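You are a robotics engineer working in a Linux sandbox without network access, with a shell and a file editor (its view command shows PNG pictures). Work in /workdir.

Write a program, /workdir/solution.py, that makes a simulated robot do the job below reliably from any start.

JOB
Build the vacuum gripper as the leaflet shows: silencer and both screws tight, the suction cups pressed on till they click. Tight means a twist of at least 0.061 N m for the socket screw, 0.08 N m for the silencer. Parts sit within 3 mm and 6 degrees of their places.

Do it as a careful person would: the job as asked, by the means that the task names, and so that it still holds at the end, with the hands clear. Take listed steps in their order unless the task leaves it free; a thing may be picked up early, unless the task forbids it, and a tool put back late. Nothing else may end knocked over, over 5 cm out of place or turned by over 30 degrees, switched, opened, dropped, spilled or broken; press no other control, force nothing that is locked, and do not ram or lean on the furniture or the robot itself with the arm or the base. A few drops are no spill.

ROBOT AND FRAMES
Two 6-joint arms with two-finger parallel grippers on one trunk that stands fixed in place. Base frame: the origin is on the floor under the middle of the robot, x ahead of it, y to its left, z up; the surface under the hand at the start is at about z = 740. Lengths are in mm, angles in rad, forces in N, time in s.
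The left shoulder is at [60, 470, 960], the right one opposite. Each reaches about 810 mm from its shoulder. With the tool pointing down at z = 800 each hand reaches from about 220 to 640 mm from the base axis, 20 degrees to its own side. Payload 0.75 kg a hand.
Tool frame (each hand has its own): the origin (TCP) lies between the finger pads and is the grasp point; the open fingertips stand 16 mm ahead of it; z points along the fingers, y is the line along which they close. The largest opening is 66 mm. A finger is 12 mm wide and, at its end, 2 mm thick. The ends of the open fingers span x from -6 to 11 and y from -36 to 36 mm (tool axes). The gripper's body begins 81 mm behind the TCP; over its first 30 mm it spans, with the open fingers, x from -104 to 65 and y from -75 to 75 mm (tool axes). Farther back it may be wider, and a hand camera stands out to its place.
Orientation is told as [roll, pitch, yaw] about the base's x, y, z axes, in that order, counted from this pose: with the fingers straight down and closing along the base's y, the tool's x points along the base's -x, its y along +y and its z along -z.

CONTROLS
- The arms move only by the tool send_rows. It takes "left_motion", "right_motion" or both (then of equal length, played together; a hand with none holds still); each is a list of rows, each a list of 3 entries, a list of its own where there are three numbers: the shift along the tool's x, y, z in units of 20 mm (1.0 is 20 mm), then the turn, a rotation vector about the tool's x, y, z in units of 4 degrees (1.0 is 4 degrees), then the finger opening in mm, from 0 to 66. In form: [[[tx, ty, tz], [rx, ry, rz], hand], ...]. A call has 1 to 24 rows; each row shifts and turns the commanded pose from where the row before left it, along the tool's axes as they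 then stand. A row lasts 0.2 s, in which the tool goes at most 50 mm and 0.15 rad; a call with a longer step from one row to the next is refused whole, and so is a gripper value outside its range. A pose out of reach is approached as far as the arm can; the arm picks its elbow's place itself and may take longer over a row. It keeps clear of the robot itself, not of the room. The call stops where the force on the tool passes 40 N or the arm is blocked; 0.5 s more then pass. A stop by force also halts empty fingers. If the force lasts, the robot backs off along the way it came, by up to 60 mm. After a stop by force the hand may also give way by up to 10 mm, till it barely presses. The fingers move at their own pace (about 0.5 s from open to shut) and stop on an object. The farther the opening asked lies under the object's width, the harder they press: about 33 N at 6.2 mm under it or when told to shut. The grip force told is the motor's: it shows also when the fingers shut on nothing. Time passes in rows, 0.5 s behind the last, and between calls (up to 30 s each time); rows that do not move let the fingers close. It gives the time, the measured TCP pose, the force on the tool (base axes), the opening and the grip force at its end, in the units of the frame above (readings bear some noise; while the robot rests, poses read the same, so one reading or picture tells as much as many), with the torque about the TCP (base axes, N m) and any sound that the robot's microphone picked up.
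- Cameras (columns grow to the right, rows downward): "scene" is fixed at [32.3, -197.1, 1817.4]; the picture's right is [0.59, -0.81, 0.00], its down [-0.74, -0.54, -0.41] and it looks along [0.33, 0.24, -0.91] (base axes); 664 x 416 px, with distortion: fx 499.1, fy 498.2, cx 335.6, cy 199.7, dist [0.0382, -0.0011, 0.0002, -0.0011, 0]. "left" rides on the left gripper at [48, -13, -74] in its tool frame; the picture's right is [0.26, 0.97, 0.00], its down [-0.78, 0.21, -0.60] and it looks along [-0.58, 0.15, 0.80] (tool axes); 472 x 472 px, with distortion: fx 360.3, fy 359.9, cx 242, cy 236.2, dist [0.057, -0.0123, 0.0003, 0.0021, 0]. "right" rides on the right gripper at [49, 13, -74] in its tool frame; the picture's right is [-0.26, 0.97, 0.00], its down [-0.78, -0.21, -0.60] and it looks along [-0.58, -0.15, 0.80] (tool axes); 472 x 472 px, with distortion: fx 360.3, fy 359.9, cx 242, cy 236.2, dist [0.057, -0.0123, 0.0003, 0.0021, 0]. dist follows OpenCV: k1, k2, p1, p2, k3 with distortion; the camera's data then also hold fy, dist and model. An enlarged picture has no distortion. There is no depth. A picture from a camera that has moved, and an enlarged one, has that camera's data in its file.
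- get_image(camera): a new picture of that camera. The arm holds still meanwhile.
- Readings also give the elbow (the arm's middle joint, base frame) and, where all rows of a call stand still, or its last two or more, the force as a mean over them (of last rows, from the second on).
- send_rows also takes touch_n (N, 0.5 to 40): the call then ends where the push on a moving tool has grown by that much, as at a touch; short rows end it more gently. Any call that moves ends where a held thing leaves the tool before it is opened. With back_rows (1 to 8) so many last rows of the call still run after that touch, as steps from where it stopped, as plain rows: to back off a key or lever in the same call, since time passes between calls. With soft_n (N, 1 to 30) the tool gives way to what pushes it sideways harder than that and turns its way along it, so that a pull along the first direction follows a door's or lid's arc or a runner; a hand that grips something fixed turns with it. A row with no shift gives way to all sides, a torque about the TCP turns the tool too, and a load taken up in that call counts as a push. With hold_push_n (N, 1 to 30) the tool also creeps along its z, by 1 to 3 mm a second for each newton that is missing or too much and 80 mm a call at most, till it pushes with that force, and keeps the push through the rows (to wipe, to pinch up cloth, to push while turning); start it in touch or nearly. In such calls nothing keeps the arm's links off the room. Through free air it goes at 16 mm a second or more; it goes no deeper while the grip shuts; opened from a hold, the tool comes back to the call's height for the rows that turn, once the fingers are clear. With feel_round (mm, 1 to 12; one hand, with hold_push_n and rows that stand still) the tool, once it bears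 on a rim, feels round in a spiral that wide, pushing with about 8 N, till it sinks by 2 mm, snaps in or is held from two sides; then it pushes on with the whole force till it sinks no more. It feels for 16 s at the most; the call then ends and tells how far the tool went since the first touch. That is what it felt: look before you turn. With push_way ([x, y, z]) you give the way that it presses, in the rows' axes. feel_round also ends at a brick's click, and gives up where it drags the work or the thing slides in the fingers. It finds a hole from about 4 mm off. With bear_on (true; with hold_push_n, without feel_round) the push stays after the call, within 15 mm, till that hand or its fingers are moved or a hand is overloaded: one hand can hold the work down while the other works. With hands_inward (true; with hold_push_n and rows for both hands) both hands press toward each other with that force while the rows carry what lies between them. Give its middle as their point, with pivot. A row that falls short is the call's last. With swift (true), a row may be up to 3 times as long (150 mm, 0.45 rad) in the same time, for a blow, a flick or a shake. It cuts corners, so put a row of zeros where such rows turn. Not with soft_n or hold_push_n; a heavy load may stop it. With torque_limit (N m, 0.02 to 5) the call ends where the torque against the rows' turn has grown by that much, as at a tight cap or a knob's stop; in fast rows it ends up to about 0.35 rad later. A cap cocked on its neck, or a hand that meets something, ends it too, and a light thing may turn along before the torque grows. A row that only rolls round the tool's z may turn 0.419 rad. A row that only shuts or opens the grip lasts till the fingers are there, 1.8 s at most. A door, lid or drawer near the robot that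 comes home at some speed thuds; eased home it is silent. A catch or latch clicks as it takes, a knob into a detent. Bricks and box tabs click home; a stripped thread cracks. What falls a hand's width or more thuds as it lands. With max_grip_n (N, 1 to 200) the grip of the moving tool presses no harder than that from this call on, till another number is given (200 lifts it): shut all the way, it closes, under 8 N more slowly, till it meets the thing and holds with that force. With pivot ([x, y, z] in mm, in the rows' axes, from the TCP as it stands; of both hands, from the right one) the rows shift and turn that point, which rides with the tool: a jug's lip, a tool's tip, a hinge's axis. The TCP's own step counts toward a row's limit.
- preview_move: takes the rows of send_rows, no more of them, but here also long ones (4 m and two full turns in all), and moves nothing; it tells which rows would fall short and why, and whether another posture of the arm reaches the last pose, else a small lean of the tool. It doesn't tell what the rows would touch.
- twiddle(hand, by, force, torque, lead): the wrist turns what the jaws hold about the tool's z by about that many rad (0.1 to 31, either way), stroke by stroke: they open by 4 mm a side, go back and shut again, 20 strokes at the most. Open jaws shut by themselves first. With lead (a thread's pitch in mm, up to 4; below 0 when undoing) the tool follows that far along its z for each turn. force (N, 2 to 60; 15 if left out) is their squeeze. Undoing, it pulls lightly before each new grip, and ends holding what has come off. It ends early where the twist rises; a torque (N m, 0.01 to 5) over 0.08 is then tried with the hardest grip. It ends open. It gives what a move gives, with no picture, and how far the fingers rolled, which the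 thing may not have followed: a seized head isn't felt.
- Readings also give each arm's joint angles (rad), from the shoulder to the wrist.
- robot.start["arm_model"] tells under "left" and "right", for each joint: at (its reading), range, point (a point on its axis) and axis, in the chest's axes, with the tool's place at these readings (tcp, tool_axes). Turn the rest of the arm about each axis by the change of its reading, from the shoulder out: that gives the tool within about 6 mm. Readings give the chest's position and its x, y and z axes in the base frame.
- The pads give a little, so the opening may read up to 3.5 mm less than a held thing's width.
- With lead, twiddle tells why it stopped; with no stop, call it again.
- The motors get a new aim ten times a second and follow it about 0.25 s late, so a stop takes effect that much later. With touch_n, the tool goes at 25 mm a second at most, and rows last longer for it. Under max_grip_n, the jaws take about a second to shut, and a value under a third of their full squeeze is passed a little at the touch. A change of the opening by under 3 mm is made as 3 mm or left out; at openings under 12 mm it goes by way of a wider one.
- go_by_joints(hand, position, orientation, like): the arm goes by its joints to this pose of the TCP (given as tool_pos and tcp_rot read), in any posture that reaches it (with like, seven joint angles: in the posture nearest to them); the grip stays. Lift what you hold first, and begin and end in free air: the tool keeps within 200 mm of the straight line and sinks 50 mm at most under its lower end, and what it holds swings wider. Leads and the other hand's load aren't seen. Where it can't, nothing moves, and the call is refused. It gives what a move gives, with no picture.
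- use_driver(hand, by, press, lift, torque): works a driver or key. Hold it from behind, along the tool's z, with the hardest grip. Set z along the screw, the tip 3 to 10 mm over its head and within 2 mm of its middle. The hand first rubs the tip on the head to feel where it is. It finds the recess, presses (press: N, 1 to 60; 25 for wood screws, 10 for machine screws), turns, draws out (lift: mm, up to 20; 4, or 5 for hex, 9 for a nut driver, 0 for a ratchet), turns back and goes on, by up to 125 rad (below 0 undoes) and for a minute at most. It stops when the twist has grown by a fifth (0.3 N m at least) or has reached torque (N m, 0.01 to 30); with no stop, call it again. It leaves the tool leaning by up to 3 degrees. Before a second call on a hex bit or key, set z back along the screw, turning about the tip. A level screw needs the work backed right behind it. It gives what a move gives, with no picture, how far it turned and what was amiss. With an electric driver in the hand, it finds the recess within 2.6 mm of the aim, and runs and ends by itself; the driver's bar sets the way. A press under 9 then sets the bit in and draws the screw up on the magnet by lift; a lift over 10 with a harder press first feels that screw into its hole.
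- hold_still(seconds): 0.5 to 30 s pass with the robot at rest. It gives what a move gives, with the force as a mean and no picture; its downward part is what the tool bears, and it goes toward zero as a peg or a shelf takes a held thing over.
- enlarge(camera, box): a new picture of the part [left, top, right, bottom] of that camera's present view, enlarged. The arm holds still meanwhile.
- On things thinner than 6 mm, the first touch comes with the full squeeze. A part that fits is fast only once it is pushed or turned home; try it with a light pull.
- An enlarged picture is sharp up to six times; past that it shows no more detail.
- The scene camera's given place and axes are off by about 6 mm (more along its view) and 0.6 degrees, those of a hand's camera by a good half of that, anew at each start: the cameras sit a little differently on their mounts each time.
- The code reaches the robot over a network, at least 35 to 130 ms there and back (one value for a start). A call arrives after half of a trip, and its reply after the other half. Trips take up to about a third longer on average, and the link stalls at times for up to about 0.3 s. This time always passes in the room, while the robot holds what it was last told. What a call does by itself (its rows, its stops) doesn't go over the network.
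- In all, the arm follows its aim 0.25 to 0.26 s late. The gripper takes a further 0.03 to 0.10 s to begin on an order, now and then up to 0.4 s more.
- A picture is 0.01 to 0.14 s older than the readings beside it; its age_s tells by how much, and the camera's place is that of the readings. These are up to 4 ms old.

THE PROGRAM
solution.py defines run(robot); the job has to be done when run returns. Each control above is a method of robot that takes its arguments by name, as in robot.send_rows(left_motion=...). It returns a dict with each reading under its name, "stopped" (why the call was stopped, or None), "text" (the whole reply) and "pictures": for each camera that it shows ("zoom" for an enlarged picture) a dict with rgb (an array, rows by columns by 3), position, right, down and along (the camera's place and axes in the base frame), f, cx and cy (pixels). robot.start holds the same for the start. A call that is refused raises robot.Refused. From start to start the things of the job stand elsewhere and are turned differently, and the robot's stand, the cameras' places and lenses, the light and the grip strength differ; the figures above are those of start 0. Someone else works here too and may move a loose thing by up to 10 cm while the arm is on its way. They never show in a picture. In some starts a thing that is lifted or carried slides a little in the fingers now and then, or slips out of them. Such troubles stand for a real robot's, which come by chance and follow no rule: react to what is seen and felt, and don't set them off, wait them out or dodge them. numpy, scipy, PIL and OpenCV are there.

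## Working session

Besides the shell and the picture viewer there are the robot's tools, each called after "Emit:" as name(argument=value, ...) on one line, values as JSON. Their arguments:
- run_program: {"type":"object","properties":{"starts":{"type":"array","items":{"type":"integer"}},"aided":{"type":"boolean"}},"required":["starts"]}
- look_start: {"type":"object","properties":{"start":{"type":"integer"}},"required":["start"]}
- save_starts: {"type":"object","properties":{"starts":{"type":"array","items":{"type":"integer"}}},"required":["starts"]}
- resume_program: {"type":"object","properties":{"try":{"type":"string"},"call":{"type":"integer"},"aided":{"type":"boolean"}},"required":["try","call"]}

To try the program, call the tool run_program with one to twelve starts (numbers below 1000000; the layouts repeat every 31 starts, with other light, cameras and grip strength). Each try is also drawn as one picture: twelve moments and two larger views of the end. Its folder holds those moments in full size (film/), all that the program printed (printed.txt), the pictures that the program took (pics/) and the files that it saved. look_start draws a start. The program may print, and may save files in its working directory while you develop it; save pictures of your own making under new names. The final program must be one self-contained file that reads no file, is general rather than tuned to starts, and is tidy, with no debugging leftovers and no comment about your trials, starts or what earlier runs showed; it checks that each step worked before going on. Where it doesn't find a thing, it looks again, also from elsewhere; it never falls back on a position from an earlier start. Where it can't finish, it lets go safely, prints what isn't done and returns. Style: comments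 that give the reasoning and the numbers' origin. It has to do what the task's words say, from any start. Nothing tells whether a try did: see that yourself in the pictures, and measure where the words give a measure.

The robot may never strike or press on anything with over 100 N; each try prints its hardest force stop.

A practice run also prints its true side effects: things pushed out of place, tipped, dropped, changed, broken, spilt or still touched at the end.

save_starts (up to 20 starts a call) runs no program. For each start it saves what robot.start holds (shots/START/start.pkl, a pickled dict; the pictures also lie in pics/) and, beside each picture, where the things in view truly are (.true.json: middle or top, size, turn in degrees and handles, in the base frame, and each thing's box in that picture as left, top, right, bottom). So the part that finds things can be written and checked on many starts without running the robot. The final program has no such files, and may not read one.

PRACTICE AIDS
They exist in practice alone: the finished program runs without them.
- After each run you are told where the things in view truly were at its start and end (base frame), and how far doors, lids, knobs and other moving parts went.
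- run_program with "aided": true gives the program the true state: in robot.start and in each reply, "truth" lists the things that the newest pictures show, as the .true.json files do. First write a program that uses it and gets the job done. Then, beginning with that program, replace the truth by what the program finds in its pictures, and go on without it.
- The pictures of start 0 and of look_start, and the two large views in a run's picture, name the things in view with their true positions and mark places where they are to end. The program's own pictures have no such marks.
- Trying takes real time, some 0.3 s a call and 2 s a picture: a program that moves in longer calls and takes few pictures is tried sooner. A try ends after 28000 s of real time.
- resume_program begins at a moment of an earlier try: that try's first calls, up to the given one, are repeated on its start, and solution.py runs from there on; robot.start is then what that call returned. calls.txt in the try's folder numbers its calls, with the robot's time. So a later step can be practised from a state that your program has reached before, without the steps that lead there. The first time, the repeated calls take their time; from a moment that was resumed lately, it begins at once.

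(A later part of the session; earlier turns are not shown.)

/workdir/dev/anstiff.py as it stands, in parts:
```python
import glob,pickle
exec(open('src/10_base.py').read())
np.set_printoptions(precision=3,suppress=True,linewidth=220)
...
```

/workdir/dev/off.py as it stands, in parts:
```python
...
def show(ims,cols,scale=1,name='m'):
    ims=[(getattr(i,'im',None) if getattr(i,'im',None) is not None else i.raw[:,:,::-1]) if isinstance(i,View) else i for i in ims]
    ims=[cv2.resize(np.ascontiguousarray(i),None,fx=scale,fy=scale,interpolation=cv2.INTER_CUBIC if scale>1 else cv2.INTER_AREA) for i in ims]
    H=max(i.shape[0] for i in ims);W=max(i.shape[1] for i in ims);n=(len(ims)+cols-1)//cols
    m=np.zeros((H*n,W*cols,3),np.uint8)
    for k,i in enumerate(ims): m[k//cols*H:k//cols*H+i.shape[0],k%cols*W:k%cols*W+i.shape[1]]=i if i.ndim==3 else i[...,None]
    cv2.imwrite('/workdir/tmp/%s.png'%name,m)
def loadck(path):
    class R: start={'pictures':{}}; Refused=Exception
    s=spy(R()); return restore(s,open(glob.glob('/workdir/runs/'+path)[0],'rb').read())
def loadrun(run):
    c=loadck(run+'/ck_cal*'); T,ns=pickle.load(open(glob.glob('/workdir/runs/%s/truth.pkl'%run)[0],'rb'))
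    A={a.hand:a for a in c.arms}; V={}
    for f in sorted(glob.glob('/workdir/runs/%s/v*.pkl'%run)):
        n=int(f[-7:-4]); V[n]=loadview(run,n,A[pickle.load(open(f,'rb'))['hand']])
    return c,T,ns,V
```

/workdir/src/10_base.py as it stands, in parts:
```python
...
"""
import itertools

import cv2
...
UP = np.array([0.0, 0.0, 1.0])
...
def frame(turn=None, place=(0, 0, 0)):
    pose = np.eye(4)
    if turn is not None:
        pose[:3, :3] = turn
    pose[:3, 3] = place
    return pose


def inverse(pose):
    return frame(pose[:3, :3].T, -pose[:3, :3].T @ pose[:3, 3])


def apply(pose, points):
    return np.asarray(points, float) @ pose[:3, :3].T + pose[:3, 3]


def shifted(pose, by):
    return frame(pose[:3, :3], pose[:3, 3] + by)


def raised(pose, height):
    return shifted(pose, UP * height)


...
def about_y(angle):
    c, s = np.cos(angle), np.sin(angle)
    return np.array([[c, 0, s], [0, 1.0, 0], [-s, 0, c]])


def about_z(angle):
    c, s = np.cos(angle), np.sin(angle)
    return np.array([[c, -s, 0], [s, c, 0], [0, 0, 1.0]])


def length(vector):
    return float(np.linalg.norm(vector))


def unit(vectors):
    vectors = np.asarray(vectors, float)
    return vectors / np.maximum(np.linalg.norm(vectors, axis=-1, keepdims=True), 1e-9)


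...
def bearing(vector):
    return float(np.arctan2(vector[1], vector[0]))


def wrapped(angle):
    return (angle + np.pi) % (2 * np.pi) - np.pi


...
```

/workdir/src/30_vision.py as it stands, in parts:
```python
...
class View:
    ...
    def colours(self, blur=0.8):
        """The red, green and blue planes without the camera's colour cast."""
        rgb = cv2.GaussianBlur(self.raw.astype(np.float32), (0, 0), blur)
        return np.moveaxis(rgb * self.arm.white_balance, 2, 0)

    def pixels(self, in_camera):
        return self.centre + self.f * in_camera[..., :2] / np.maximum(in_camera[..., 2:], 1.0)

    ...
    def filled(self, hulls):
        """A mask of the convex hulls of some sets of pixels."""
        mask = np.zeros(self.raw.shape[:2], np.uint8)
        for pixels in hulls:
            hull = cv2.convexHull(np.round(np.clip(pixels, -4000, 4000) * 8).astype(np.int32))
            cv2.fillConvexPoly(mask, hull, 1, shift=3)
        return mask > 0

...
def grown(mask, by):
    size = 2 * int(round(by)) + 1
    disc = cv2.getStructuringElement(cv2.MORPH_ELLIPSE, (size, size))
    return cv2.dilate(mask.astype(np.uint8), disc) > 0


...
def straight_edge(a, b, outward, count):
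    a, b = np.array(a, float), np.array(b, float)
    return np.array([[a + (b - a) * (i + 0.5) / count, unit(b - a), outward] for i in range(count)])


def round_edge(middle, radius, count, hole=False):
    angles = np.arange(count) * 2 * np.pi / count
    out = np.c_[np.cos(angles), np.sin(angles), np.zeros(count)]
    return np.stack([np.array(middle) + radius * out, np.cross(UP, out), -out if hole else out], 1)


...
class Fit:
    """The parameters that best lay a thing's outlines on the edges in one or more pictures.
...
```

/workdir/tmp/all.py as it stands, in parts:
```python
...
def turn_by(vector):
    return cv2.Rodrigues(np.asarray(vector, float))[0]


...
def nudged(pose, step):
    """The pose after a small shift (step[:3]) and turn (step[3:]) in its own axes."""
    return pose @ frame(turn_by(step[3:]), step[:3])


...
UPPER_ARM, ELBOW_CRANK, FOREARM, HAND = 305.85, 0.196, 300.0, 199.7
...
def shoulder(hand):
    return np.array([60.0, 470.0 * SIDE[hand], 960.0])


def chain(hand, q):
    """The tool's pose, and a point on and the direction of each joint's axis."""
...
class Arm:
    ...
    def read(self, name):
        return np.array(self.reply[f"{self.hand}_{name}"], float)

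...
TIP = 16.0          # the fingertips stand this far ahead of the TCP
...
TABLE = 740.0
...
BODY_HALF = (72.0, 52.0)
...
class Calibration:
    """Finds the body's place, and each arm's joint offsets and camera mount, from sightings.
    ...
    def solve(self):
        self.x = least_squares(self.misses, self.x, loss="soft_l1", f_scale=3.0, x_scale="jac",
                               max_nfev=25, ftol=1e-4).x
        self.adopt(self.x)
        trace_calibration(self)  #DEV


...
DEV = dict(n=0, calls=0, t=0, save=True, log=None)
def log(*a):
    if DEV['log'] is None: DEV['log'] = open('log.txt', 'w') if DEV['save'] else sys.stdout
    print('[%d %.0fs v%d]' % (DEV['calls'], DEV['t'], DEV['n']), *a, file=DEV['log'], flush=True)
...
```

```bash
cd /workdir; python3 - <<'E'
import re
p='src/30_vision.py'; s=open(p).read()
s=s.replace('''    def pixels(self, in_camera):
''','''    @functools.cached_property
    def masks(self):
        """Which pixels have the colour of which material. Ratios of the planes ignore the shade."""
        red, green, blue = self.colours() + 1
        r, b = np.log(red / green), np.log(blue / green)
        masks = {"mat": (abs(r + 0.27) < 0.1) & (abs(b + 0.17) < 0.1),
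                 "wood": (abs(r - 0.09) < 0.1) & (abs(b + 0.38) < 0.15),
                 "white": (abs(r + 0.04) < 0.1) & (abs(b + 0.11) < 0.09) & (green > 55),
                 "grey": (abs(r + 0.06) < 0.1) & (abs(b) < 0.1),
                 "brass": (abs(r - 0.17) < 0.28) & (b < -0.62),
                 "orange": (r > 0.55) & (r + b < -0.05),
                 "red": (r > 0.5) & (r + b > 0.1),
                 "blue": (r < -0.2) & (b > 0.15)}
        lit = (red + green > 45) & ~self.fingers
        return {name: mask & lit for name, mask in masks.items()}

    def pixels(self, in_camera):
''')
open(p,'w').write(s)
p='src/10_base.py'; s=open(p).read()
s=s.replace('import itertools\n','import functools\nimport itertools\n')
open(p,'w').write(s)
E
cat > src/40_parts.py <<'E'
# ---------------------------------------------------------------------------------------------
# The things on the bench. Each has its origin in the middle of its underside, and z up; for a
# part that is the end that goes in first.
# ---------------------------------------------------------------------------------------------


def box(x, y, half_x, half_y, bottom, top):
    """A solid: its middle, its half sizes, and the radius that is added to it in plan."""
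    return x, y, (bottom + top) / 2, half_x, half_y, (top - bottom) / 2, 0.0


def cylinder(x, y, radius, bottom, top):
    return *box(x, y, 0, 0, bottom, top)[:6], radius


class Kind:
    """A kind of thing: its colour, and the solids that the hands must keep clear of."""

    def __init__(self, name, colour, solids):
        self.name, self.colour, self.solids = name, colour, np.array(solids, float)
        self.height = (self.solids[:, 2] + self.solids[:, 5]).max()

    def hulls(self):
        """Sets of points whose convex hulls make up the thing."""
        corners = np.array(list(itertools.product((1, -1), repeat=3)))
        return [(solid[:3] + corners[:, None] * solid[3:6]
                 + round_edge((0, 0, 0), solid[6], 12)[:, 0]).reshape(-1, 3) for solid in self.solids]


class Turned(Kind):
    """A kind of round part.

    profile lists (height, radius) of what has the part's colour; rests, the tilts in degrees at
    which it can lie; mix, the shares of red, green and blue in which it outshines its background.
    """

    def __init__(self, name, colour, solids, profile, rests, mix, ceiling=255):
        super().__init__(name, colour, solids)
        self.profile, self.rests = np.array(profile, float), np.radians(rests)
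        self.mix, self.ceiling = np.array(mix, np.float32), ceiling
        self.rings = np.array([round_edge((0, 0, z), r, 16)[:, 0] for z, r in self.profile])

    def hulls(self):
        return np.concatenate([self.rings[:-1], self.rings[1:]], 1)

    def resting(self, tilt, yaw, middle, floor):
        """The part's pose on a level floor, with its middle above the given one."""
        turn = about_z(yaw) @ about_y(tilt)
        place = middle[:2] - turn[:2, 2] * self.height / 2
        return frame(turn, (*place, floor - min(0, *self.profile @ (np.cos(tilt), -np.sin(tilt)))))

    def plane(self, view):
        return np.minimum(np.tensordot(self.mix, view.colours(), 1), self.ceiling)

    def radius_at(self, z):
        return np.interp(z, *self.profile.T, left=-1, right=-1)

    def outline(self, in_camera):
        """The silhouette: those rims and flanks that the camera's rays only graze."""
        eye = inverse(in_camera)[:3, 3]
        closed = np.r_[self.profile[:1] * (1, 0), self.profile, self.profile[-1:] * (1, 0)]
        sides = unit(np.diff(closed, axis=0))
        edges = []
        for (z, r), (rise, widening) in zip(self.profile, sides[:-1] + sides[1:]):
            rim = round_edge((0, 0, z), r, int(5 * r) + 12)
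            rim[:, 2] = rim[:, 2] * rise - UP * widening
            edges.append(rim)
        for (z0, r0), (z1, r1) in zip(self.profile, self.profile[1:]):
            grazing = (r0 - (r1 - r0) / max(z1 - z0, 1e-6) * (z0 - eye[2])) / max(length(eye[:2]), 1e-6)
            if z1 - z0 > 2 and abs(grazing) < 1:
                for side in (1, -1):
                    out = about_z(bearing(eye) + side * np.arccos(grazing))[:, 0]
                    edges.append(straight_edge(out * r0 + UP * z0, out * r1 + UP * z1, out,
                                               int((z1 - z0) * length(unit(eye)[:2])) + 1))
        edges = np.concatenate(edges)
        steps = np.linspace(-1, 1, 60)
        on_rays = edges[:, :1] + unit(edges[:, :1] - eye) * (45 * steps * abs(steps))[:, None]
        depth = self.radius_at(on_rays[..., 2]) - np.linalg.norm(on_rays[..., :2], axis=2)
        return edges[depth.max(1) < 0.03]


class Keeper(Kind):
    """The H-shaped plate: two crossbars, joined by a spine along x."""

    def __init__(self):
        super().__init__("keeper", "grey", [box(0, 0, 39, 15, 0, 8), box(52, 0, 13, 47, 0, 8),
                                            box(-52, 0, 13, 47, 0, 8)])
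        z, edges = self.height, []
        for s in (1, -1):
            edges += [straight_edge((s * 65, -47, z), (s * 65, 47, z), (s, 0, 0), 30),
                      straight_edge((-39, s * 15, z), (39, s * 15, z), (0, s, 0), 26),
                      round_edge((s * 24, 0, z), 2.9, 14, hole=True)]
            for t in (1, -1):
                edges += [straight_edge((s * 39, t * 47, z), (s * 65, t * 47, z), (0, t, 0), 9),
                          straight_edge((s * 39, t * 15, z), (s * 39, t * 47, z), (-s, 0, 0), 10),
                          round_edge((s * 52, t * 34, z), 6.75, 24, hole=True)]
        self.edges = np.concatenate(edges)

    def plane(self, view):
        return view.colours()[0]

    def outline(self, _):
        return self.edges


STEM = Turned("stem", "brass", [cylinder(0, 0, 6.25, 0, 52), cylinder(0, 0, 9.5, 16, 18.6)],
              [(0, 4.8), (1, 5.85), (16, 5.85), (16.01, 9.5), (18.6, 9.5), (18.61, 6.25),
               (42.7, 6.25), (44, 5), (44.01, 3.5), (50.7, 3.5), (52, 2.3)],
              rests=(0, 98), mix=(0.5, 0, -1), ceiling=5)
CUP = Turned("suction cup", "red", [cylinder(0, 0, 8.5, 0, 10), cylinder(0, 0, 15.5, 10, 28)],
             [(0, 8.5), (9, 8.5), (12.5, 14.45), (13.6, 14.45), (17, 10), (19.5, 14.45),
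              (20.6, 14.45), (23.5, 10), (28, 16)], rests=(0, 87, 180), mix=(1, -1, 0))
SILENCER = Turned("silencer", "white", [cylinder(0, 0, 4, 0, 6), cylinder(0, 0, 9.7, 6, 41)],
                  [(12.4, 9.5), (39, 9.5), (41, 7.5)], rests=(0, 90, 180), mix=(1, -0.7, 0))
SCREW = Turned("screw", "grey", [cylinder(0, 0, 2.5, 0, 33), cylinder(0, 0, 4.25, 33, 38)],
               [(0, 2), (0.5, 2.45), (33, 2.45), (33.01, 4.25), (38, 4.25)],
               rests=(87, 180), mix=(1, 0, -1))
KEEPER = Keeper()
KEEPER_REST = Kind("keeper rest", None, [box(0, 0, 57, 22, 0, 12)])
# The plate, the flange that it stands on, the ejector and its hose fitting.
BODY = Kind("body", "blue", [box(0, 0, *BODY_HALF, -27, 0), cylinder(0, 0, 48, -62, -27),
                             box(100, 0, 28, 14, -32, -10), box(90, -23, 6, 10, -27, -15)])
BOARDS = [Kind("peg board", "wood", [box(0, 0, 60, 60, 0, 8)]),
          Kind("stem board", "wood", [box(0, 0, 100, 30, 0, 22)]),
          Kind("silencer block", "wood", [box(0, 0, 22, 22, 0, 14)])]
SCREW_BLOCK = Kind("screw block", "grey", [box(0, 0, 65, 30, 0, 30)])
SCREWS_IN_BLOCK, DRIVER_IN_BLOCK = ((-45, 0, 4), (-12, 0, 4)), (39, 0, 4)
DRIVER = Kind("hex driver", "orange", [cylinder(0, 0, 3, 26, 58), cylinder(0, 0, 17, 58, 126)])
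# The leaflet's origin is in the middle of its lower edge, z runs up the sheet, x goes behind it.
LEAFLET = Kind("leaflet", "white", [box(20, 0, 20, 212, 0, 300)])
LEAFLET_LEAN = np.radians(27)


class Thing:
    def __init__(self, kind, pose, loose=False):
        self.kind, self.pose = kind, pose
        self.loose = loose  # a part that is still to be fitted

    @property
    def middle(self):
        return apply(self.pose, UP * self.kind.height / 2)

    def silhouette(self, view):
        to_camera = inverse(view.camera) @ self.pose
        hulls = [apply(to_camera, hull) for hull in self.kind.hulls()]
        return view.filled([view.pixels(hull) for hull in hulls if hull[:, 2].max() > 20])

    def distances(self, points):
        """How far each point lies outside the thing."""
        solids = self.kind.solids
        beyond = abs(apply(inverse(self.pose), points)[..., None, :] - solids[:, :3]) - solids[:, 3:6]
        x, y, z = np.moveaxis(beyond, -1, 0)
        return outside(outside(x, y) - solids[:, 6], z).min(-1)


def outside(a, b):
    """The distance from a corner, given how far a point lies beyond each of its two faces."""
    return np.hypot(np.maximum(a, 0), np.maximum(b, 0)) + np.minimum(np.maximum(a, b), 0)


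def fit_part(kind, views, placed, spread, reaches):
    """The fit of a part that lies still while it is pictured, and its pose, which is placed(x)."""
    seen = [(view, kind.plane(view), grown(view.fingers, 3), inverse(view.camera)) for view in views]

    def sights(x):
        pose = placed(x)
        return [(view, plane, mask, to_camera @ pose) for view, plane, mask, to_camera in seen]

    fit = Fit(sights, kind.outline, spread, reaches)
    return fit, placed(fit.x)


def fit_resting(part, views, reaches, leeway=5.0):
    """Correct the pose of a part that rests on something level, and return the fit."""
    start, middle = shifted(part.pose, -part.middle), part.middle
    fit, part.pose = fit_part(part.kind, views, lambda x: frame(about_z(x[3]), middle + x[:3]) @ start,
                              (leeway, leeway, 0.1, leeway / 20), reaches)
    return fit


E
cat > src/45_bench.py <<'E'
# ---------------------------------------------------------------------------------------------
# What lies where
# ---------------------------------------------------------------------------------------------

PARTS = {SILENCER: 1, STEM: 4, KEEPER: 1, SCREW: 2, CUP: 4}
CELL = 2.0  # the plan of the bench has cells of this size
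PLAN = np.stack(np.meshgrid(np.arange(150, 860, CELL), np.arange(-700, 700, CELL), indexing="ij"), -1)


def plan_of(views, colour, z):
    """For each cell, from -1 to 1, how well the pictures agree on that colour at that height."""
    points = np.dstack([PLAN, np.full(PLAN.shape[:2], z)]).astype(np.float32)
    votes, weights = np.zeros(PLAN.shape[:2]), np.full(PLAN.shape[:2], 1e-3)
    for view in views:
        in_camera = apply(inverse(view.camera), points)
        pixels = view.pixels(in_camera).astype(np.float32)
        # Something tall in front tells nothing of what lies behind it, and near pictures count more.
        telling = ~(view.fingers | view.masks["blue"] | view.masks["orange"])
        vote = cv2.remap(np.float32(telling * (2 * view.masks[colour] - 1)), pixels, None, cv2.INTER_NEAREST)
        weight = abs(vote) * (in_camera[..., 2] > 50) * (300**2 / (in_camera**2).sum(-1)) ** 2
        votes, weights = votes + vote * weight, weights + weight
    return np.float32(votes / weights)


def footprint(solids, yaw, grow=0.0):
    """A mask, in cells of the plan, of some boxes turned by yaw."""
    half = int((np.linalg.norm(abs(solids[:, :2]) + solids[:, 3:5], axis=1).max() + 16) / CELL)
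    cells = CELL * np.moveaxis(np.mgrid[-half:half + 1, -half:half + 1], 0, -1) @ about_z(yaw)[:2, :2]
    beyond = (abs(cells[..., None, :] - solids[:, :2]) - solids[:, 3:5]).max(-1).min(-1)
    return np.float32(np.clip(0.5 + (grow - beyond) / CELL, 0, 1))


def find_shape(solids, within, around, yaws, z):
    """Where one plan best fills a shape while another surrounds it: a score up to 1, and the pose."""
    def best_at(yaw):
        shape = footprint(solids, yaw)
        rim = footprint(solids, yaw, 10) - shape
        score = (cv2.filter2D(within, -1, shape / shape.sum(), borderType=cv2.BORDER_CONSTANT)
                 + cv2.filter2D(around, -1, rim / rim.sum(), borderType=cv2.BORDER_CONSTANT)) / 2
        return score.max(), yaw, score.argmax()

    rough = max(map(best_at, yaws))[1]
    score, yaw, cell = max(map(best_at, rough + (yaws[1] - yaws[0]) * np.linspace(-0.6, 0.6, 9)))
    return score, frame(about_z(yaw), (*PLAN.reshape(-1, 2)[cell], z))


def likeness(part, views):
    """How well a part's silhouette covers a patch of its colour, from 0 to 1.

    Bare ground in its place counts against it; any other colour may be something in front of it.
    """
    hits = total = 0.0
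    for view in views:
        shape, colour = part.silhouette(view), view.masks[part.kind.colour]
        if (shape & ~view.fingers).any():
            ground = view.masks["mat"] | view.masks["wood"]
            beside = grown(shape, np.sqrt(shape.sum()) / 5) & ~shape
            hit, bare, stray = (mask.sum() / shape.sum() for mask in
                                (shape & colour, shape & ground, beside & colour))
            hits, total = hits + hit, total + hit + bare + stray + 0.2 * (1 - hit - bare)
    return hits / max(total, 1e-6)


class Bench:
    def __init__(self, body):
        self.body = Thing(BODY, body)
        self.fitted = []    # the parts on the body
        self.others = []    # loose parts, their holders and the leaflet
        self.mat = None     # the plan of where the bare mat was seen

    @property
    def things(self):
        return [self.body] + self.fitted + self.others

    def loose(self, kind):
        return [thing for thing in self.others if thing.kind is kind]

    def missing(self, kind):
        return PARTS[kind] - sum(thing.kind is kind for thing in self.things)

    def map_out(self, views):
        """Find everything but the fitted parts afresh, in pictures that cover the bench."""
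        self.others, self.mat = [], plan_of(views, "mat", TABLE)
        half_turn = np.arange(0, np.pi, np.pi / 24)

        # The leaflet's lower edge is a long strip of paper with the mat in front and at its ends.
        strip, yaws = np.array([box(12, 0, 12, 210, 0, 0)]), np.linspace(-0.45, 0.45, 19)
        score, pose = find_shape(strip, plan_of(views, "white", TABLE), self.mat, yaws, TABLE)
        log('leaflet', score)  #DEV
        if score > 0.1:
            self.others.append(Thing(LEAFLET, pose @ frame(about_y(LEAFLET_LEAN))))

        for kind in BOARDS + [KEEPER, SCREW_BLOCK]:
            floor = TABLE + KEEPER_REST.height * (kind is KEEPER)
            level = np.dstack([PLAN, np.full(PLAN.shape[:2], TABLE + 4)])
            plan = plan_of(views, kind.colour, floor + kind.height)
            for thing in self.others:
                plan[thing.distances(level) < 0] = -1
            score, pose = find_shape(kind.solids, plan, -plan, half_turn, floor)
            log(kind.name, score)  #DEV
            if score > 0.4:
                self.others.append(Thing(kind, pose))
                if kind is KEEPER:
                    self.others.append(Thing(KEEPER_REST, raised(pose, -KEEPER_REST.height)))
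E
cat > tmp/a.py <<'E'
exec(open('/workdir/dev/off.py').read())
ims=[]
for s in (0,3,5,7,11,15,21,30):
    c,T,ns,V=loadrun('023_start%d'%s); views=[V[n] for n in ns]
    L=[]; log=lambda *a:L.append(a[1])
    t0=time.time(); b=Bench(c.body); b.map_out(views); print(s,'%.1fs'%(time.time()-t0),np.array(L))
    for t in b.others:
        u=[u for u in T if u['name']==t.kind.name]
        if u:
            u=u[0]; y=np.radians(u['yaw']); p=np.array(u['centre'][:2])
            if t.kind is LEAFLET: y+=np.pi/2; p=p-96*about_z(y)[:2,0]
            print('   ',t.kind.name[:8],t.pose[:2,3]-p,'%.0f'%np.degrees(wrapped(4*(bearing(t.pose[:3,0])-y))/4),end='')
    print()
    ims.append(np.uint8(np.dstack([plan_of(views,'grey',765),b.mat,plan_of(views,'white',740)])[::-1,::-1]*127+127))
show(ims,2,1)
E
python3 tmp/a.py
```

```text
0 6.4s [0.41 0.88 0.77 0.77 0.8  0.85]
    leaflet [-364.93 -493.36] 8    peg boar [0. 4.] 1    stem boa [0. 2.] 0    silencer [0. 2.] 3    keeper [0. 0.] 0    screw bl [0. 3.] -0
3 5.7s [0.37 0.89 0.82 0.8  0.8  0.81]
    leaflet [10.87  0.98] 1    peg boar [12.  2.] 1    stem boa [8. 2.] 0    silencer [10.  0.] -2    keeper [8. 1.] 0    keeper r [8. 1.] 0    screw bl [11.  3.] 0
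5 5.9s [0.39 0.87 0.83 0.74 0.77 0.85]
    leaflet [-437.37  -88.63] -5    peg boar [-6. -2.] -1    stem boa [-2. -3.] -1    silencer [-4. -2.] -3    keeper [-3. -4.] -1    keeper r [-3. -4.] -1    screw bl [-6. -1.] -0
7 6.0s [0.42 0.84 0.81 0.74 0.77 0.85]
    leaflet [-383.23  447.7 ] -4    peg boar [-1. -3.] -0    stem boa [-2. -2.] 0    silencer [-2. -4.] -3    keeper [-2. -3.] -0    keeper r [-2. -3.] -0    screw bl [-2. -1.] 0
11 6.0s [0.41 0.89 0.77 0.78 0.78 0.83]
    leaflet [-380.72 -519.3 ] -7    peg boar [2. 1.] -0    stem boa [-2.  0.] 0    silencer [0. 0.] 2    keeper [-2.  0.] 0    keeper r [-2.  0.] 0    screw bl [0. 0.] -1
15 5.9s [0.38 0.8  0.71 0.73 0.76 0.87]
    peg boar [ 3. -3.] -1    stem boa [ 6. -4.] 0    silencer [ 4. -4.] -3    keeper [ 7. -5.] 1    keeper r [ 7. -5.] 1    screw bl [ 2. -4.] 0
21 5.6s [0.43 0.66 0.76 0.77 0.77 0.84]
    leaflet [-397.46 -561.67] 10    peg boar [2. 2.] 0    stem boa [-2.  1.] 1    silencer [2. 2.] -2    keeper [0. 2.] 0    keeper r [0. 2.] 0    screw bl [3. 3.] 0
30 5.8s [0.37 0.8  0.71 0.74 0.74 0.87]
    leaflet [-379.13  360.98] 3    peg boar [ 3. -2.] 1    stem boa [2. 2.] 1    silencer [ 4. -2.] 3    keeper [2. 0.] 0    keeper r [2. 0.] 0    screw bl [4. 0.] -0
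```

```bash
cd /workdir; for s in 3 15 5; do grep -A2 "calib body" runs/023_start$s/log.txt | tail -3; done; python3 - <<'E'
import pickle,numpy as np
for s in (0,3,5,15):
    d=pickle.load(open('/workdir/shots/%d/start.pkl'%s,'rb'))
    print(s,d['chest position'],d['chest axes'],d['arm_model']['right']['joints'][0] if 'joints' in d['arm_model']['right'] else list(d['arm_model']['right'].items())[0])
print(d['text'][:900])
E
```

```text
[67 82s v36] calib body [ 354.68 -148.81] yaw -89.73 n 12 rms 1.15 tips [ 1.17 -1.86 -1.5   0.04 -0.27  0.32]
[67 82s v36]     left [ 0.73  0.21 -0.35 -2.78 -2.15  0.55] [-2.72  0.22  0.2 ]
[67 82s v36]     right [ 0.61 -0.06  0.14 -0.84 -3.54  1.08] [-5.93 -0.13  3.22]
[67 86s v36] calib body [551.26  45.45] yaw -90.22 n 12 rms 1.52 tips [ 1.08 -2.2  -0.25  0.4   0.14  0.14]
[67 86s v36]     left [-0.4  -0.04  0.27  2.27 -2.51 -3.83] [-3.61  1.37  1.97]
[67 86s v36]     right [-0.9  -0.18  0.37  0.87 -0.66 -1.09] [-0.88 -1.15  1.37]
[68 82s v37] calib body [441.72 147.17] yaw -90.05 n 12 rms 1.28 tips [-0.05  0.29 -0.49  0.22 -0.88 -0.97]
[68 82s v37]     left [-0.34  0.09 -0.23  1.62  1.31 -0.88] [ 2.87  1.69 -0.4 ]
[68 82s v37]     right [-0.09 -0.32  0.46 -0.51  1.53 -2.6 ] [-1.75  0.63 -5.36]
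0 [0.0, -0.0, 960.0] [[1.0, -0.0002, 0.0], [0.0002, 1.0, 0.0], [0.0, 0.0, 1.0]] ('at', [0.92031, 0.36687, 0.0, 1.11858, -0.00017, 1.66853, 0.91874])
3 [0.2, -0.0, 959.9] [[1.0, 0.0, 0.0], [0.0, 1.0, 0.0], [0.0, 0.0, 1.0]] ('at', [0.00192, 0.29845, 0.0, 1.39836, -0.0014, 1.45752, 0.00122])
5 [-0.1, -0.0, 960.2] [[1.0, 0.0, 0.0], [0.0, 1.0, 0.0], [0.0, 0.0, 1.0]] ('at', [1.00618, 0.79482, 0.0, 0.61977, 0.00035, 1.74306, 1.00339])
15 [-0.0, -0.1, 959.8] [[1.0, -0.0002, 0.0], [0.0002, 1.0, 0.0], [0.0, 0.0, 1.0]] ('at', [1.06413, 0.36338, 0.0, 1.0828, 0.00262, 1.70693, 1.06221])
time: 0.0
left_tool_pos: [444.4, 287.0, 1008.7]
left_tcp_rot: [0.003, 0.01, 0.0]
left_contact_force: [-0.7, -0.4, -0.1]
left_ft_torque: [-0.05, 0.03, 0.01]
left_grip_width: 66.0
left_gripper_force: 0.0
left_joint angles: [0.443, 0.241, 0.0, 1.424, 0.002, 1.489, 0.442]
left_elbow: [177.0, 413.8, 1237.0]
right_tool_pos: [281.7, -69.7, 1056.8]
right_tcp_rot: [-0.009, 0.007, 0.002]
right_contact_force: [-0.1, 0.3, 0.0]
right_ft_torque: [0.0, 0.0, -0.01]
right_grip_width: 66.0
right_gripper_force: 0.1
right_joint angles: [1.065, 0.363, 0.0, 1.082, 0.002, 1.707, 1.063]
right_elbow: [138.9, -328.1, 1218.9]
chest position: [-0.0, -0.1, 959.8]
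chest axes: [[1.0, -0.0002, 0.0], [0.0002, 1.0, 0.0], [0.0, 0.0, 1.0]]
```

View /workdir/tmp/m.png

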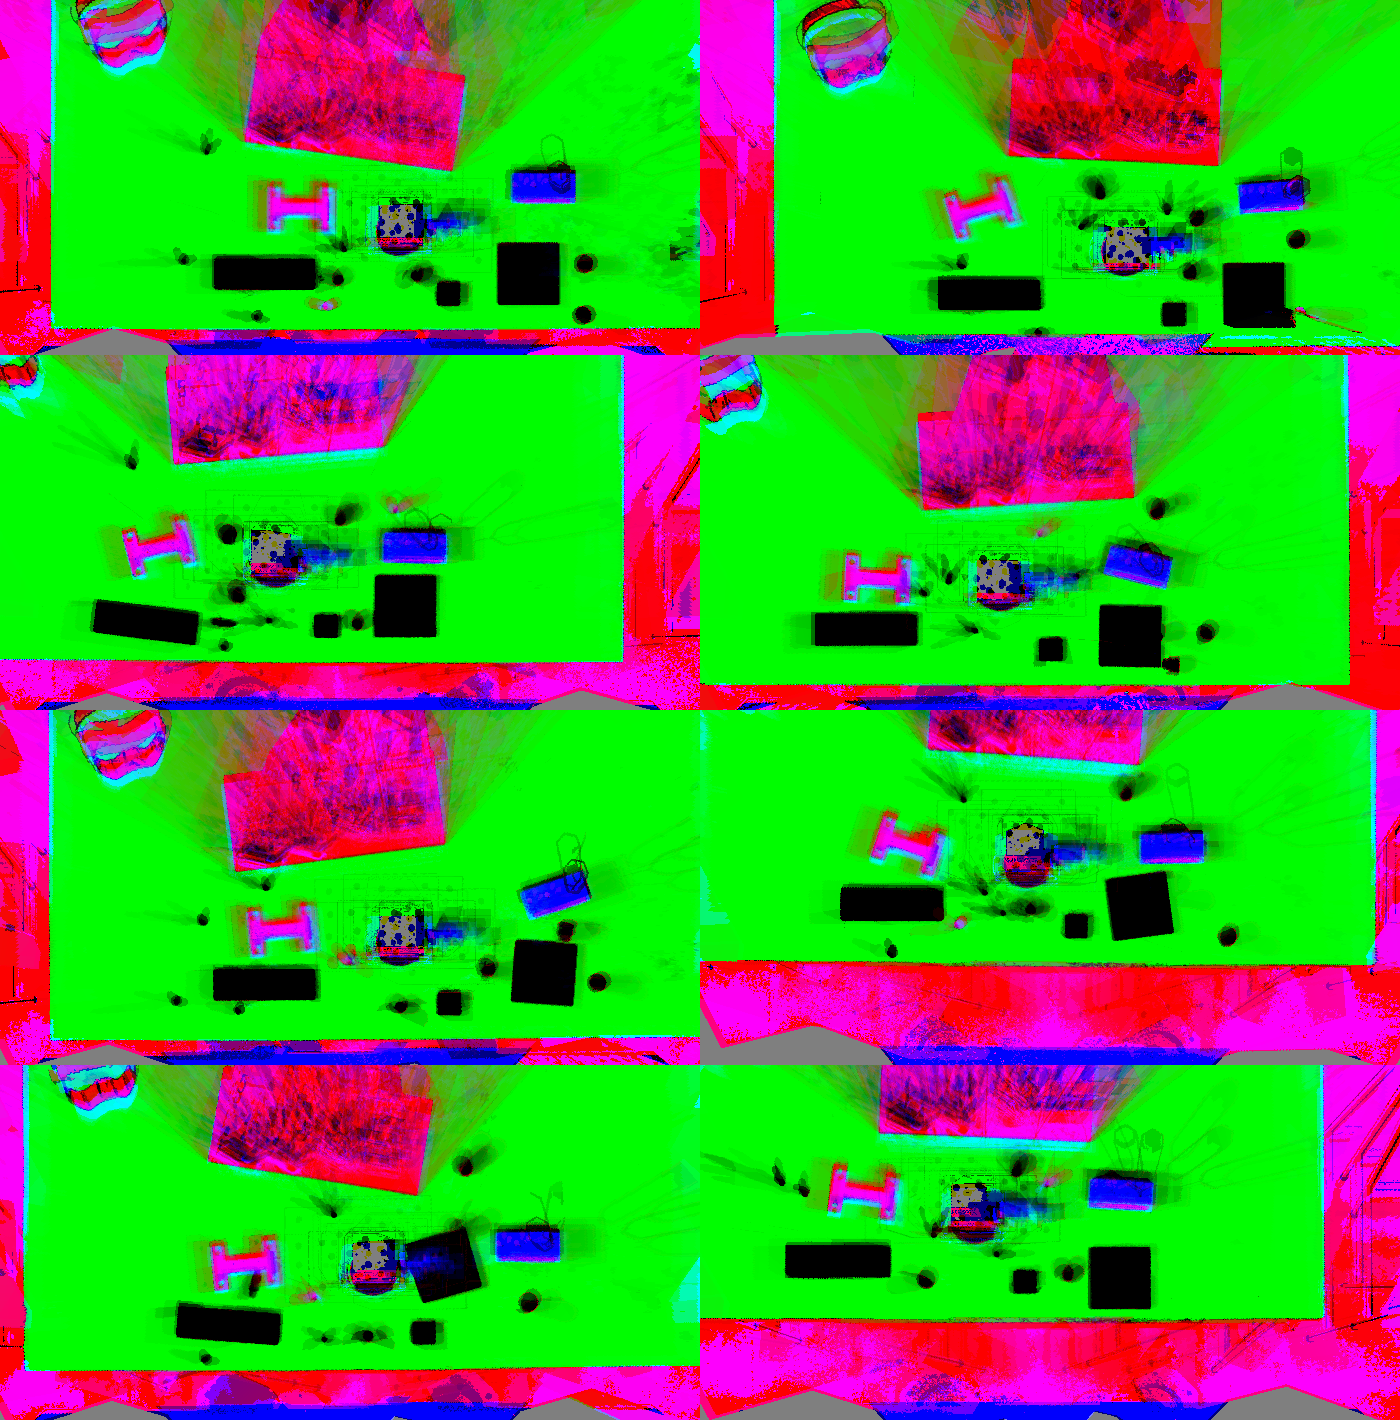

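```bash
cd /workdir; cat > dev/fitkin2.py <<'E'
exec(open('/workdir/dev/off.py').read())
TR={0:(395,-100),3:(345,-150),5:(445,150),7:(395,100),11:(395,-100),15:(545,50),21:(445,-50),30:(545,150)}
D=[]
for s in TR:
    c=loadck('023_start%d/ck_cal*'%s); S=[]
    f=open('/workdir/runs/023_start%d/sends.pkl'%s,'rb')
    while 1:
        try: S.append(pickle.load(f))
        except EOFError: break
    for a in c.arms:
        L=[]
        for arm,rd,cib,w in c.sightings:
            if arm is a:
                m=min([x for x in S if x[1]==a.hand],key=lambda x:length(x[3]-rd)); L.append((rd,cib,w,m[4],m[2]-m[3]))
        D.append((s,a,L,c.fingertips.get(a)))
def fk(hand,q,l):
    global UPPER_ARM,FOREARM,HAND
    o=UPPER_ARM,FOREARM,HAND; UPPER_ARM,FOREARM,HAND=np.array(o)+l; r=chain(hand,q); UPPER_ARM,FOREARM,HAND=o; return r
def torques(hand,q):
    P,pts,ax=chain(hand,q); ms=[(0.8,(pts[0]+pts[2])/2,2),(0.75,(pts[2]+pts[3])/2,3),(0.9,pts[3]+P[:3,2]*85,6)]
    return np.array([sum(m*9.81e-3*np.cross(p-pts[j],-UP)@ax[j] for m,p,k in ms if j<k) for j in range(6)])
names=dict(base=(12,15,5.),tilt=(15,17,.01),link=(17,20,3.),flex=(20,23,.005),lash=(23,29,.005))
def res(x,d,top):
    s,a,L,tips=d; body=frame(about_z(-np.pi/2),(*TR[s],top)); mount=nudged(a.given_mount,x[6:12]); m=[]
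    B=frame(None,shoulder(a.hand)+x[12:15])@frame(turn_by([x[15],x[16],0]))@frame(None,-shoulder(a.hand))
    for rd,cib,w,way,lead in L:
        q=rd+x[:6]+x[23:29]*way
        if x[20:23].any(): t=torques(a.hand,rd); q[[1,2,4]]+=x[20:23]*t[[1,2,4]]*[1,1,3]
        e=cib@inverse(B@fk(a.hand,q,x[17:20])[0]@mount)@body
        m.append(w@np.r_[e[:3,3],e[2,1],e[0,2],e[1,0]])
    if tips is not None: m.append((apply(inverse(mount),(0,0,TIP))-tips)/(.3,.3,.5))
    return np.concatenate(m)
def fit(use,top=802,show=False):
    sp=np.r_[Calibration.SPREAD,np.zeros(17)]
    for u in use: sp[names[u][0]:names[u][1]]=names[u][2]
    idx=sp>0; C=[];X=[]
    for d in D:
        def full(y): x=np.zeros(29); x[idx]=y*sp[idx]; return x
        r=least_squares(lambda y:np.r_[y,res(full(y),d,top)],np.zeros(idx.sum()),method='lm',max_nfev=8*30); C.append(2*r.cost); X.append(full(r.x))
    X=np.array(X); print(use,top,'%.0f'%sum(C),np.round(C).astype(int))
    for u in use:
        k=1 if names[u][2]>1 else 1000; Y=X[:,names[u][0]:names[u][1]]*k; print('    ',u,Y.mean(0),Y.std(0))
    return X
if __name__=='__main__':
    print([6*len(d[2])+3 for d in D])
    fit([]); 
    for u in names: fit([u])
    fit(list(names))
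E
time python3 dev/fitkin2.py
```

```text
[45, 45, 39, 39, 45, 33, 45, 27, 39, 39, 45, 33, 39, 45, 51, 33]
[] 802 1339 [ 44  46 117 205  79  89 110  15  42  30 268  17  32  75 123  46]
['base'] 802 749 [ 39  37  64  38  56  70  44  13  31  21 154  12  28  27  95  19]
     base [-1.66  1.21 -1.08] [4.23 2.11 1.5 ]
['tilt'] 802 1169 [ 32  43 113 183  73  88  89  11  39  16 268  11  20  63  76  45]
     tilt [-3.18 -0.49] [5.39 6.05]
['link'] 802 965 [ 34  27  82 157  74  78  98  13  40  26 118  16  29  49  90  35]
     link [-1.99 -0.66 -1.6 ] [1.7  1.2  1.26]
['flex'] 802 1180 [ 38  41 113 168  76  61 103  15  36  28 245  17  29  63 116  30]
     flex [-0.2   1.79  1.43] [1.19 2.72 1.99]
['lash'] 802 1062 [ 35  30  79 152  64  76  81  13  32  24 224  16  25  57 119  38]
     lash [-0.05  0.36 -0.41 -0.44 -0.78 -0.16] [0.81 1.13 1.1  0.93 1.54 1.29]
['base', 'tilt', 'link', 'flex', 'lash'] 802 321 [16 14 20 22 42 24 21  6 14  7 54  7  9 19 36  9]
     base [-0.9   0.94 -1.23] [4.32 2.1  1.25]
     tilt [-2.64 -1.98] [3.6  4.76]
     link [-0.79 -0.84 -1.1 ] [0.7  0.92 0.69]
     flex [-0.48 -0.12  1.26] [1.   0.89 2.04]
     lash [-0.19  0.07 -0.4  -0.41 -0.72 -0.24] [0.24 0.91 0.7  0.56 1.06 0.69]
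real	0m7.795s
user	0m7.960s
sys	0m0.020s
```

```bash
cd /workdir; cat > tmp/a.py <<'E'
__name__='x'
exec(open('/workdir/dev/fitkin2.py').read())
X=fit(['base']); print(X[:,12:15].reshape(-1,6))
for k in (10,14,5):
    r=res(X[k],D[k],802); print(D[k][0],D[k][1].hand); 
    for i,(rd,cib,w,way,lead) in enumerate(D[k][2]): print('  ',r[6*i:6*i+6],rd,'%.0f'%length(cib[:3,3]))
    print('  ',r[-3:])
for top in (801,803,804): fit(['base'],top)
E
python3 tmp/a.py
```

```text
['base'] 802 749 [ 39  37  64  38  56  70  44  13  31  21 154  12  28  27  95  19]
     base [-1.66  1.21 -1.08] [4.23 2.11 1.5 ]
[[  0.67  -0.47  -2.16  -0.04  -1.71  -1.82]
 [ -6.43  -2.78  -3.41 -11.18   1.38   0.15]
 [  2.6    2.78  -1.23   4.81   3.01  -2.51]
 [  3.17   5.36  -2.35   0.19  -0.12   1.92]
 [  3.24   1.21  -1.2   -2.62   1.04   0.09]
 [ -6.29   3.58  -3.1   -2.96   1.31  -0.59]
 [  1.14  -0.53   0.93  -4.67   0.34  -0.05]
 [ -3.37   0.61   0.37  -4.87   4.34  -2.37]]
15 left
   [ 1.25  3.19 -3.35 -0.22 -2.53 -0.95] [ 0.64  0.17  1.39  0.01  1.58 -0.01] 422
   [ 3.17  4.29 -2.12 -1.17 -3.29 -1.65] [ 0.55 -0.13  1.78 -0.    1.8   0.01] 521
   [-2.58 -0.59  2.3  -0.71  0.25  0.91] [ 0.22  0.43  1.39  0.6   1.27 -1.46] 356
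   [ 0.71 -0.99  1.48 -1.19 -0.25  0.36] [ 0.52  0.    2.07  0.56  0.58 -0.85] 350
   [ 0.19 -1.02  1.72  1.88  1.61 -0.07] [ 1.13  0.33  1.53 -0.62  1.03  1.29] 337
   [-0.31 -2.36  0.93  1.77  0.77  0.82] [ 0.9   0.39  1.17 -0.2   1.36  0.58] 353
   [-2.23 -1.05  0.51  0.36  0.22  1.29] [ 0.59  0.42  1.36  0.17  1.08 -0.53] 284
   [ 2.19 -3.64  0.66]
30 left
   [ 1.32  2.64 -3.44  1.83  0.81  0.5 ] [ 0.65  0.16  1.4   0.    1.58 -0.01] 395
   [-0.17 -0.39 -2.24  1.6   0.15 -1.36] [ 0.8   0.45  0.98 -0.    1.51  0.01] 359
   [-0.12  0.84 -1.46 -0.45  0.13  0.53] [ 0.55 -0.14  1.79 -0.    1.79  0.01] 485
   [-1.06 -0.26  3.77 -0.42  0.33 -0.02] [ 0.09  0.27  1.64  0.63  1.15 -1.5 ] 333
   [-0.22 -0.24  0.08 -0.74  0.4  -0.43] [ 0.35 -0.17  2.26  0.63  0.53 -0.9 ] 346
   [ 0.06  0.16 -0.4   2.11  1.85 -0.66] [ 0.96  0.18  1.77 -0.54  0.93  1.21] 316
   [ 1.82 -2.01  0.6   1.53  0.91 -0.14] [ 0.71  0.44  1.1  -0.09  1.47  0.62] 322
   [-1.71 -0.56  2.48 -0.04  1.55  0.11] [ 0.48  0.52  1.2   0.13  1.28 -0.64] 247
   [ 0.87 -0.86  0.3 ]
5 right
   [-3.05  4.53 -1.   -0.81  2.93  1.77] [ 1.18  0.11  1.48 -0.01  1.56  0.03] 510
   [-0.08 -0.56  1.08 -0.57  0.29 -0.2 ] [ 0.84  0.25  1.75  0.56  0.57 -0.79] 353
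   [ 0.19 -1.18  0.38  0.67 -0.19 -1.12] [ 1.34  0.35  1.52 -0.52  0.78  1.  ] 365
   [ 0.99 -1.01  1.08  0.48 -0.46 -0.75] [ 1.21  0.34  1.28 -0.19  1.09  0.51] 398
   [ 1.44 -0.51  0.52  0.14 -0.71  0.04] [ 0.88  0.37  1.46  0.3   0.8  -0.52] 339
   [ 0.15 -1.84 -0.5 ]
['base'] 801 751 [ 39  37  65  38  56  70  45  13  32  21 154  12  28  27  95  20]
     base [-1.67  1.21 -2.04] [4.23 2.11 1.5 ]
['base'] 803 748 [ 39  37  64  38  56  70  44  13  31  21 153  12  28  27  95  19]
     base [-1.66  1.21 -0.13] [4.23 2.12 1.5 ]
['base'] 804 749 [ 39  37  64  38  56  70  44  14  31  22 153  12  28  27  95  19]
     base [-1.66  1.21  0.83] [4.23 2.12 1.49]
```

```bash
cd /workdir; sed -i 's/lash=(23,29,.005))/lash=(23,29,.005),foc=(29,30,.01),pp=(30,32,.01),gain=(32,38,.02))/; s/np.zeros(17)\]/np.zeros(26)]/; s/x=np.zeros(29)/x=np.zeros(38)/; s/q=rd+x\[:6\]+x\[23:29\]\*way/q=rd+x[:6]+x[23:29]*way+x[32:38]*(rd-[.7,.3,1.4,0,1.3,0]); ic=inverse(cib); ic[:3,3]+=ic[2,3]*x[[30,31,29]]; cib=inverse(ic)/' dev/fitkin2.py; cat > tmp/a.py <<'E'
__name__='x'
exec(open('/workdir/dev/fitkin2.py').read())
for u in (['foc'],['pp'],['gain'],['flex'],['lash'],['link'],['foc','pp']): X=fit(['base']+u)
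print(X[:,29:32].T*1000)
E
python3 tmp/a.py
```

```text
['base', 'foc'] 802 683 [ 38  35  59  37  53  50  44  13  28  21 134  12  26  27  87  16]
     base [-2.14  1.06 -0.4 ] [4.33 2.   1.13]
     foc [2.22] [3.57]
['base', 'pp'] 802 601 [34 28 38 34 56 41 43 13 27 21 97 12 25 27 91 14]
     base [-1.6   1.24 -1.86] [4.39 1.91 2.29]
     pp [-0.53  2.69] [1.81 3.86]
['base', 'gain'] 802 473 [30 23 30 26 48 32 34 12 17 19 70  8 26 24 67  9]
     base [-1.72  1.12 -0.55] [4.36 1.73 1.41]
     gain [-0.03 -8.85 -5.32 -1.5  -5.18 -0.78] [3.47 8.58 4.22 3.69 3.04 1.65]
['base', 'flex'] 802 627 [ 35  31  56  33  54  39  41  13  26  21 115  12  26  26  85  13]
     base [-2.    1.35 -0.64] [4.68 2.08 1.33]
     flex [-0.53  0.52  1.77] [0.92 1.06 2.02]
['base', 'lash'] 802 620 [ 30  25  50  28  48  61  38  11  24  13 133  11  22  26  83  18]
     base [-1.64  1.34 -0.96] [4.29 2.01 1.6 ]
     lash [-0.22 -0.22 -0.39 -0.55 -0.82 -0.39] [0.22 0.57 0.61 0.87 1.49 0.71]
['base', 'link'] 802 560 [31 20 31 33 52 42 40 13 23 20 93 12 26 24 86 13]
     base [-0.55  0.92 -1.75] [4.33 2.89 1.54]
     link [-1.52 -0.97 -2.17] [1.28 0.66 1.24]
['base', 'foc', 'pp'] 802 581 [33 28 38 33 53 37 42 12 26 20 94 12 25 26 85 14]
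     base [-1.78  1.22 -1.5 ] [4.36 1.97 1.95]
     foc [0.84] [2.4]
     pp [-0.58  2.36] [1.81 3.41]
[[ 0.56  0.43  0.66 -2.69  3.58  5.47 -1.74 -1.92  1.91  1.46  3.2  -0.08 -2.32 -1.24  4.45  1.68]
 [ 1.92 -1.83 -2.34  0.24 -1.53 -2.21  1.3   2.31 -1.45 -0.28 -3.74  0.91 -2.06  1.73 -2.59  0.33]
 [ 3.19  4.32  6.6   4.95 -1.31  7.74  1.87 -0.37  2.96 -2.07  8.66  0.19 -3.28  1.   -0.31  3.56]]
```

```bash
cd /workdir; cat > tmp/a.py <<'E'
__name__='x'
exec(open('/workdir/dev/fitkin2.py').read())
X=fit(['base'])
sp=np.r_[Calibration.SPREAD,np.zeros(26)]
for u in names: sp[names[u][0]:names[u][1]]=names[u][2]
JR=[]
for x,d in zip(X,D):
    r=res(x,d,802); J=np.array([res(x+np.eye(38)[i]*sp[i]*1e-3,d,802)-r for i in range(38)]).T*1e3; JR.append((J,r-J@(x/sp)))
I=lambda us:[i for u in us for i in range(*names[u][:2])]
def joint(own,shared):
    o=list(range(12))+I(own); s=I(shared); A=np.eye(len(s))*.1; b=np.zeros(len(s)); c=0; ld=0
    for J,r in JR:
        K=np.eye(len(r))+J[:,o]@J[:,o].T; W=np.linalg.inv(K); A+=J[:,s].T@W@J[:,s]; b+=J[:,s].T@W@r; c+=r@W@r; ld+=np.linalg.slogdet(K)[1]
    y=-np.linalg.solve(A,b) if s else b; print(own,shared,'chi %.0f ev %.0f'%(c+b@y,c+b@y+ld),y*sp[s]*np.where(sp[s]>1,1,1000))
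joint(['base'],[])
for u in list(names)[1:]: joint(['base'],[u])
for u in list(names)[1:]: joint(['base',u],[])
joint(['base'],['flex','link']); joint(['base'],['flex','pp','foc']); joint(['base'],['flex','gain']); joint(['base'],['link','pp','foc']); joint(['base'],list(names)[1:])
E
python3 tmp/a.py
```

```text
['base'] 802 749 [ 39  37  64  38  56  70  44  13  31  21 154  12  28  27  95  19]
     base [-1.66  1.21 -1.08] [4.23 2.11 1.5 ]
['base'] [] chi 749 ev 1983 []
['base'] ['tilt'] chi 742 ev 1976 [-1.64 -1.04]
['base'] ['link'] chi 589 ev 1823 [-1.84 -1.32 -2.79]
['base'] ['flex'] chi 697 ev 1931 [-0.5   0.24  1.45]
['base'] ['lash'] chi 734 ev 1968 [-0.14 -0.03 -0.15 -0.56 -0.41 -0.08]
['base'] ['foc'] chi 725 ev 1959 [2.64]
['base'] ['pp'] chi 674 ev 1908 [-1.08  3.8 ]
['base'] ['gain'] chi 580 ev 1814 [ -1.04 -10.7   -6.91  -0.78  -5.21  -0.53]
['base', 'tilt'] [] chi 600 ev 1909 []
['base', 'link'] [] chi 560 ev 1897 []
['base', 'flex'] [] chi 627 ev 2003 []
['base', 'lash'] [] chi 621 ev 2261 []
['base', 'foc'] [] chi 683 ev 1966 []
['base', 'pp'] [] chi 600 ev 1933 []
['base', 'gain'] [] chi 473 ev 2103 []
['base'] ['flex', 'link'] chi 565 ev 1799 [-0.56 -1.22  0.53 -1.75 -2.   -2.34]
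['base'] ['flex', 'pp', 'foc'] chi 629 ev 1863 [-0.51 -0.1   1.4  -1.01  2.11  2.58]
['base'] ['flex', 'gain'] chi 565 ev 1799 [-1.06  0.85 -2.56  0.62 -4.19 -8.19  0.15 -8.6   0.06]
['base'] ['link', 'pp', 'foc'] chi 553 ev 1787 [-1.44 -0.67 -4.58 -0.43 -4.03  5.99]
['base'] ['tilt', 'link', 'flex', 'lash', 'foc', 'pp', 'gain'] chi 507 ev 1741 [-1.22 -0.57 -0.73 -0.89 -2.98 -0.46  0.61 -1.7  -0.04  0.36  0.27 -0.36  0.06  0.25  2.85 -0.42 -2.18  1.37 -3.11 -4.04 -0.12 -4.53 -0.68]
```

```bash
cd /workdir; sed -i 's/ic\[:3,3\]+=ic\[2,3\]\*x\[\[30,31,29\]\]/ic[:2,3]+=ic[2,3]*x[[30,31]]; ic[:3,3]*=1+x[29]/' dev/fitkin2.py; python3 - <<'E'
s=open('/workdir/tmp/a.py').read().split("joint(['base'],[])")[0]
exec(s+"""
joint(['base'],['foc']);joint(['base'],['foc','flex']);joint(['base'],['foc','pp']);joint(['base','tilt'],['foc']);joint(['base','pp'],['foc']);joint(['base','tilt','link'],['foc']);joint(['base','tilt'],['foc','flex']);joint(['base','tilt'],['link']);joint(['base','tilt','pp'],['link','flex'])
""")
E
python3 - <<'E'
import pickle,numpy as np
for s in (0,3):
    d=pickle.load(open('/workdir/shots/%d/start.pkl'%s,'rb'))['arm_model']
    for h in d:
        if h in('left','right'):
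            p=np.array(d[h]['point']); print(s,h,p[0],p[1],np.linalg.norm(np.diff(np.r_[p,[d[h]['tcp']]],axis=0),axis=1).round(2),d[h]['axis'][0])
E
```

```text
['base'] 802 749 [ 39  37  64  38  56  70  44  13  31  21 154  12  28  27  95  19]
     base [-1.66  1.21 -1.08] [4.23 2.11 1.5 ]
['base'] ['foc'] chi 682 ev 1916 [4.34]
['base'] ['foc', 'flex'] chi 604 ev 1838 [ 5.36 -0.67 -1.43  1.63]
['base'] ['foc', 'pp'] chi 654 ev 1888 [ 2.75 -0.97  2.58]
['base', 'tilt'] ['foc'] chi 535 ev 1844 [4.28]
['base', 'pp'] ['foc'] chi 587 ev 1919 [2.29]
['base', 'tilt', 'link'] ['foc'] chi 418 ev 1829 [3.53]
['base', 'tilt'] ['foc', 'flex'] chi 477 ev 1786 [ 5.22 -0.55 -1.7   1.68]
['base', 'tilt'] ['link'] chi 452 ev 1761 [-1.81 -1.28 -2.69]
['base', 'tilt', 'pp'] ['link', 'flex'] chi 393 ev 1799 [-1.6  -1.7  -2.11 -0.32 -1.4   0.81]
0 left [ 60. 470. -48.] [ 60. 470.   0.] [ 48.     0.   305.84 200.    99.99 104.71  95.  ] [0.0, 0.0, -1.0]
0 right [  60.  -470.   -48.1] [  60. -470.    0.] [ 48.1    0.   305.88 199.95 100.04 104.71  95.01] [0.0, 0.0, 1.0]
3 left [ 60. 470. -48.] [ 60. 470.   0.] [ 48.     0.   305.87 199.92 100.04 104.71  95.01] [0.0, 0.0, -1.0]
3 right [  60.  -470.   -48.1] [  60. -470.    0.] [ 48.1    0.   305.81 200.08 100.   104.71  95.01] [0.0, 0.0, 1.0]
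```

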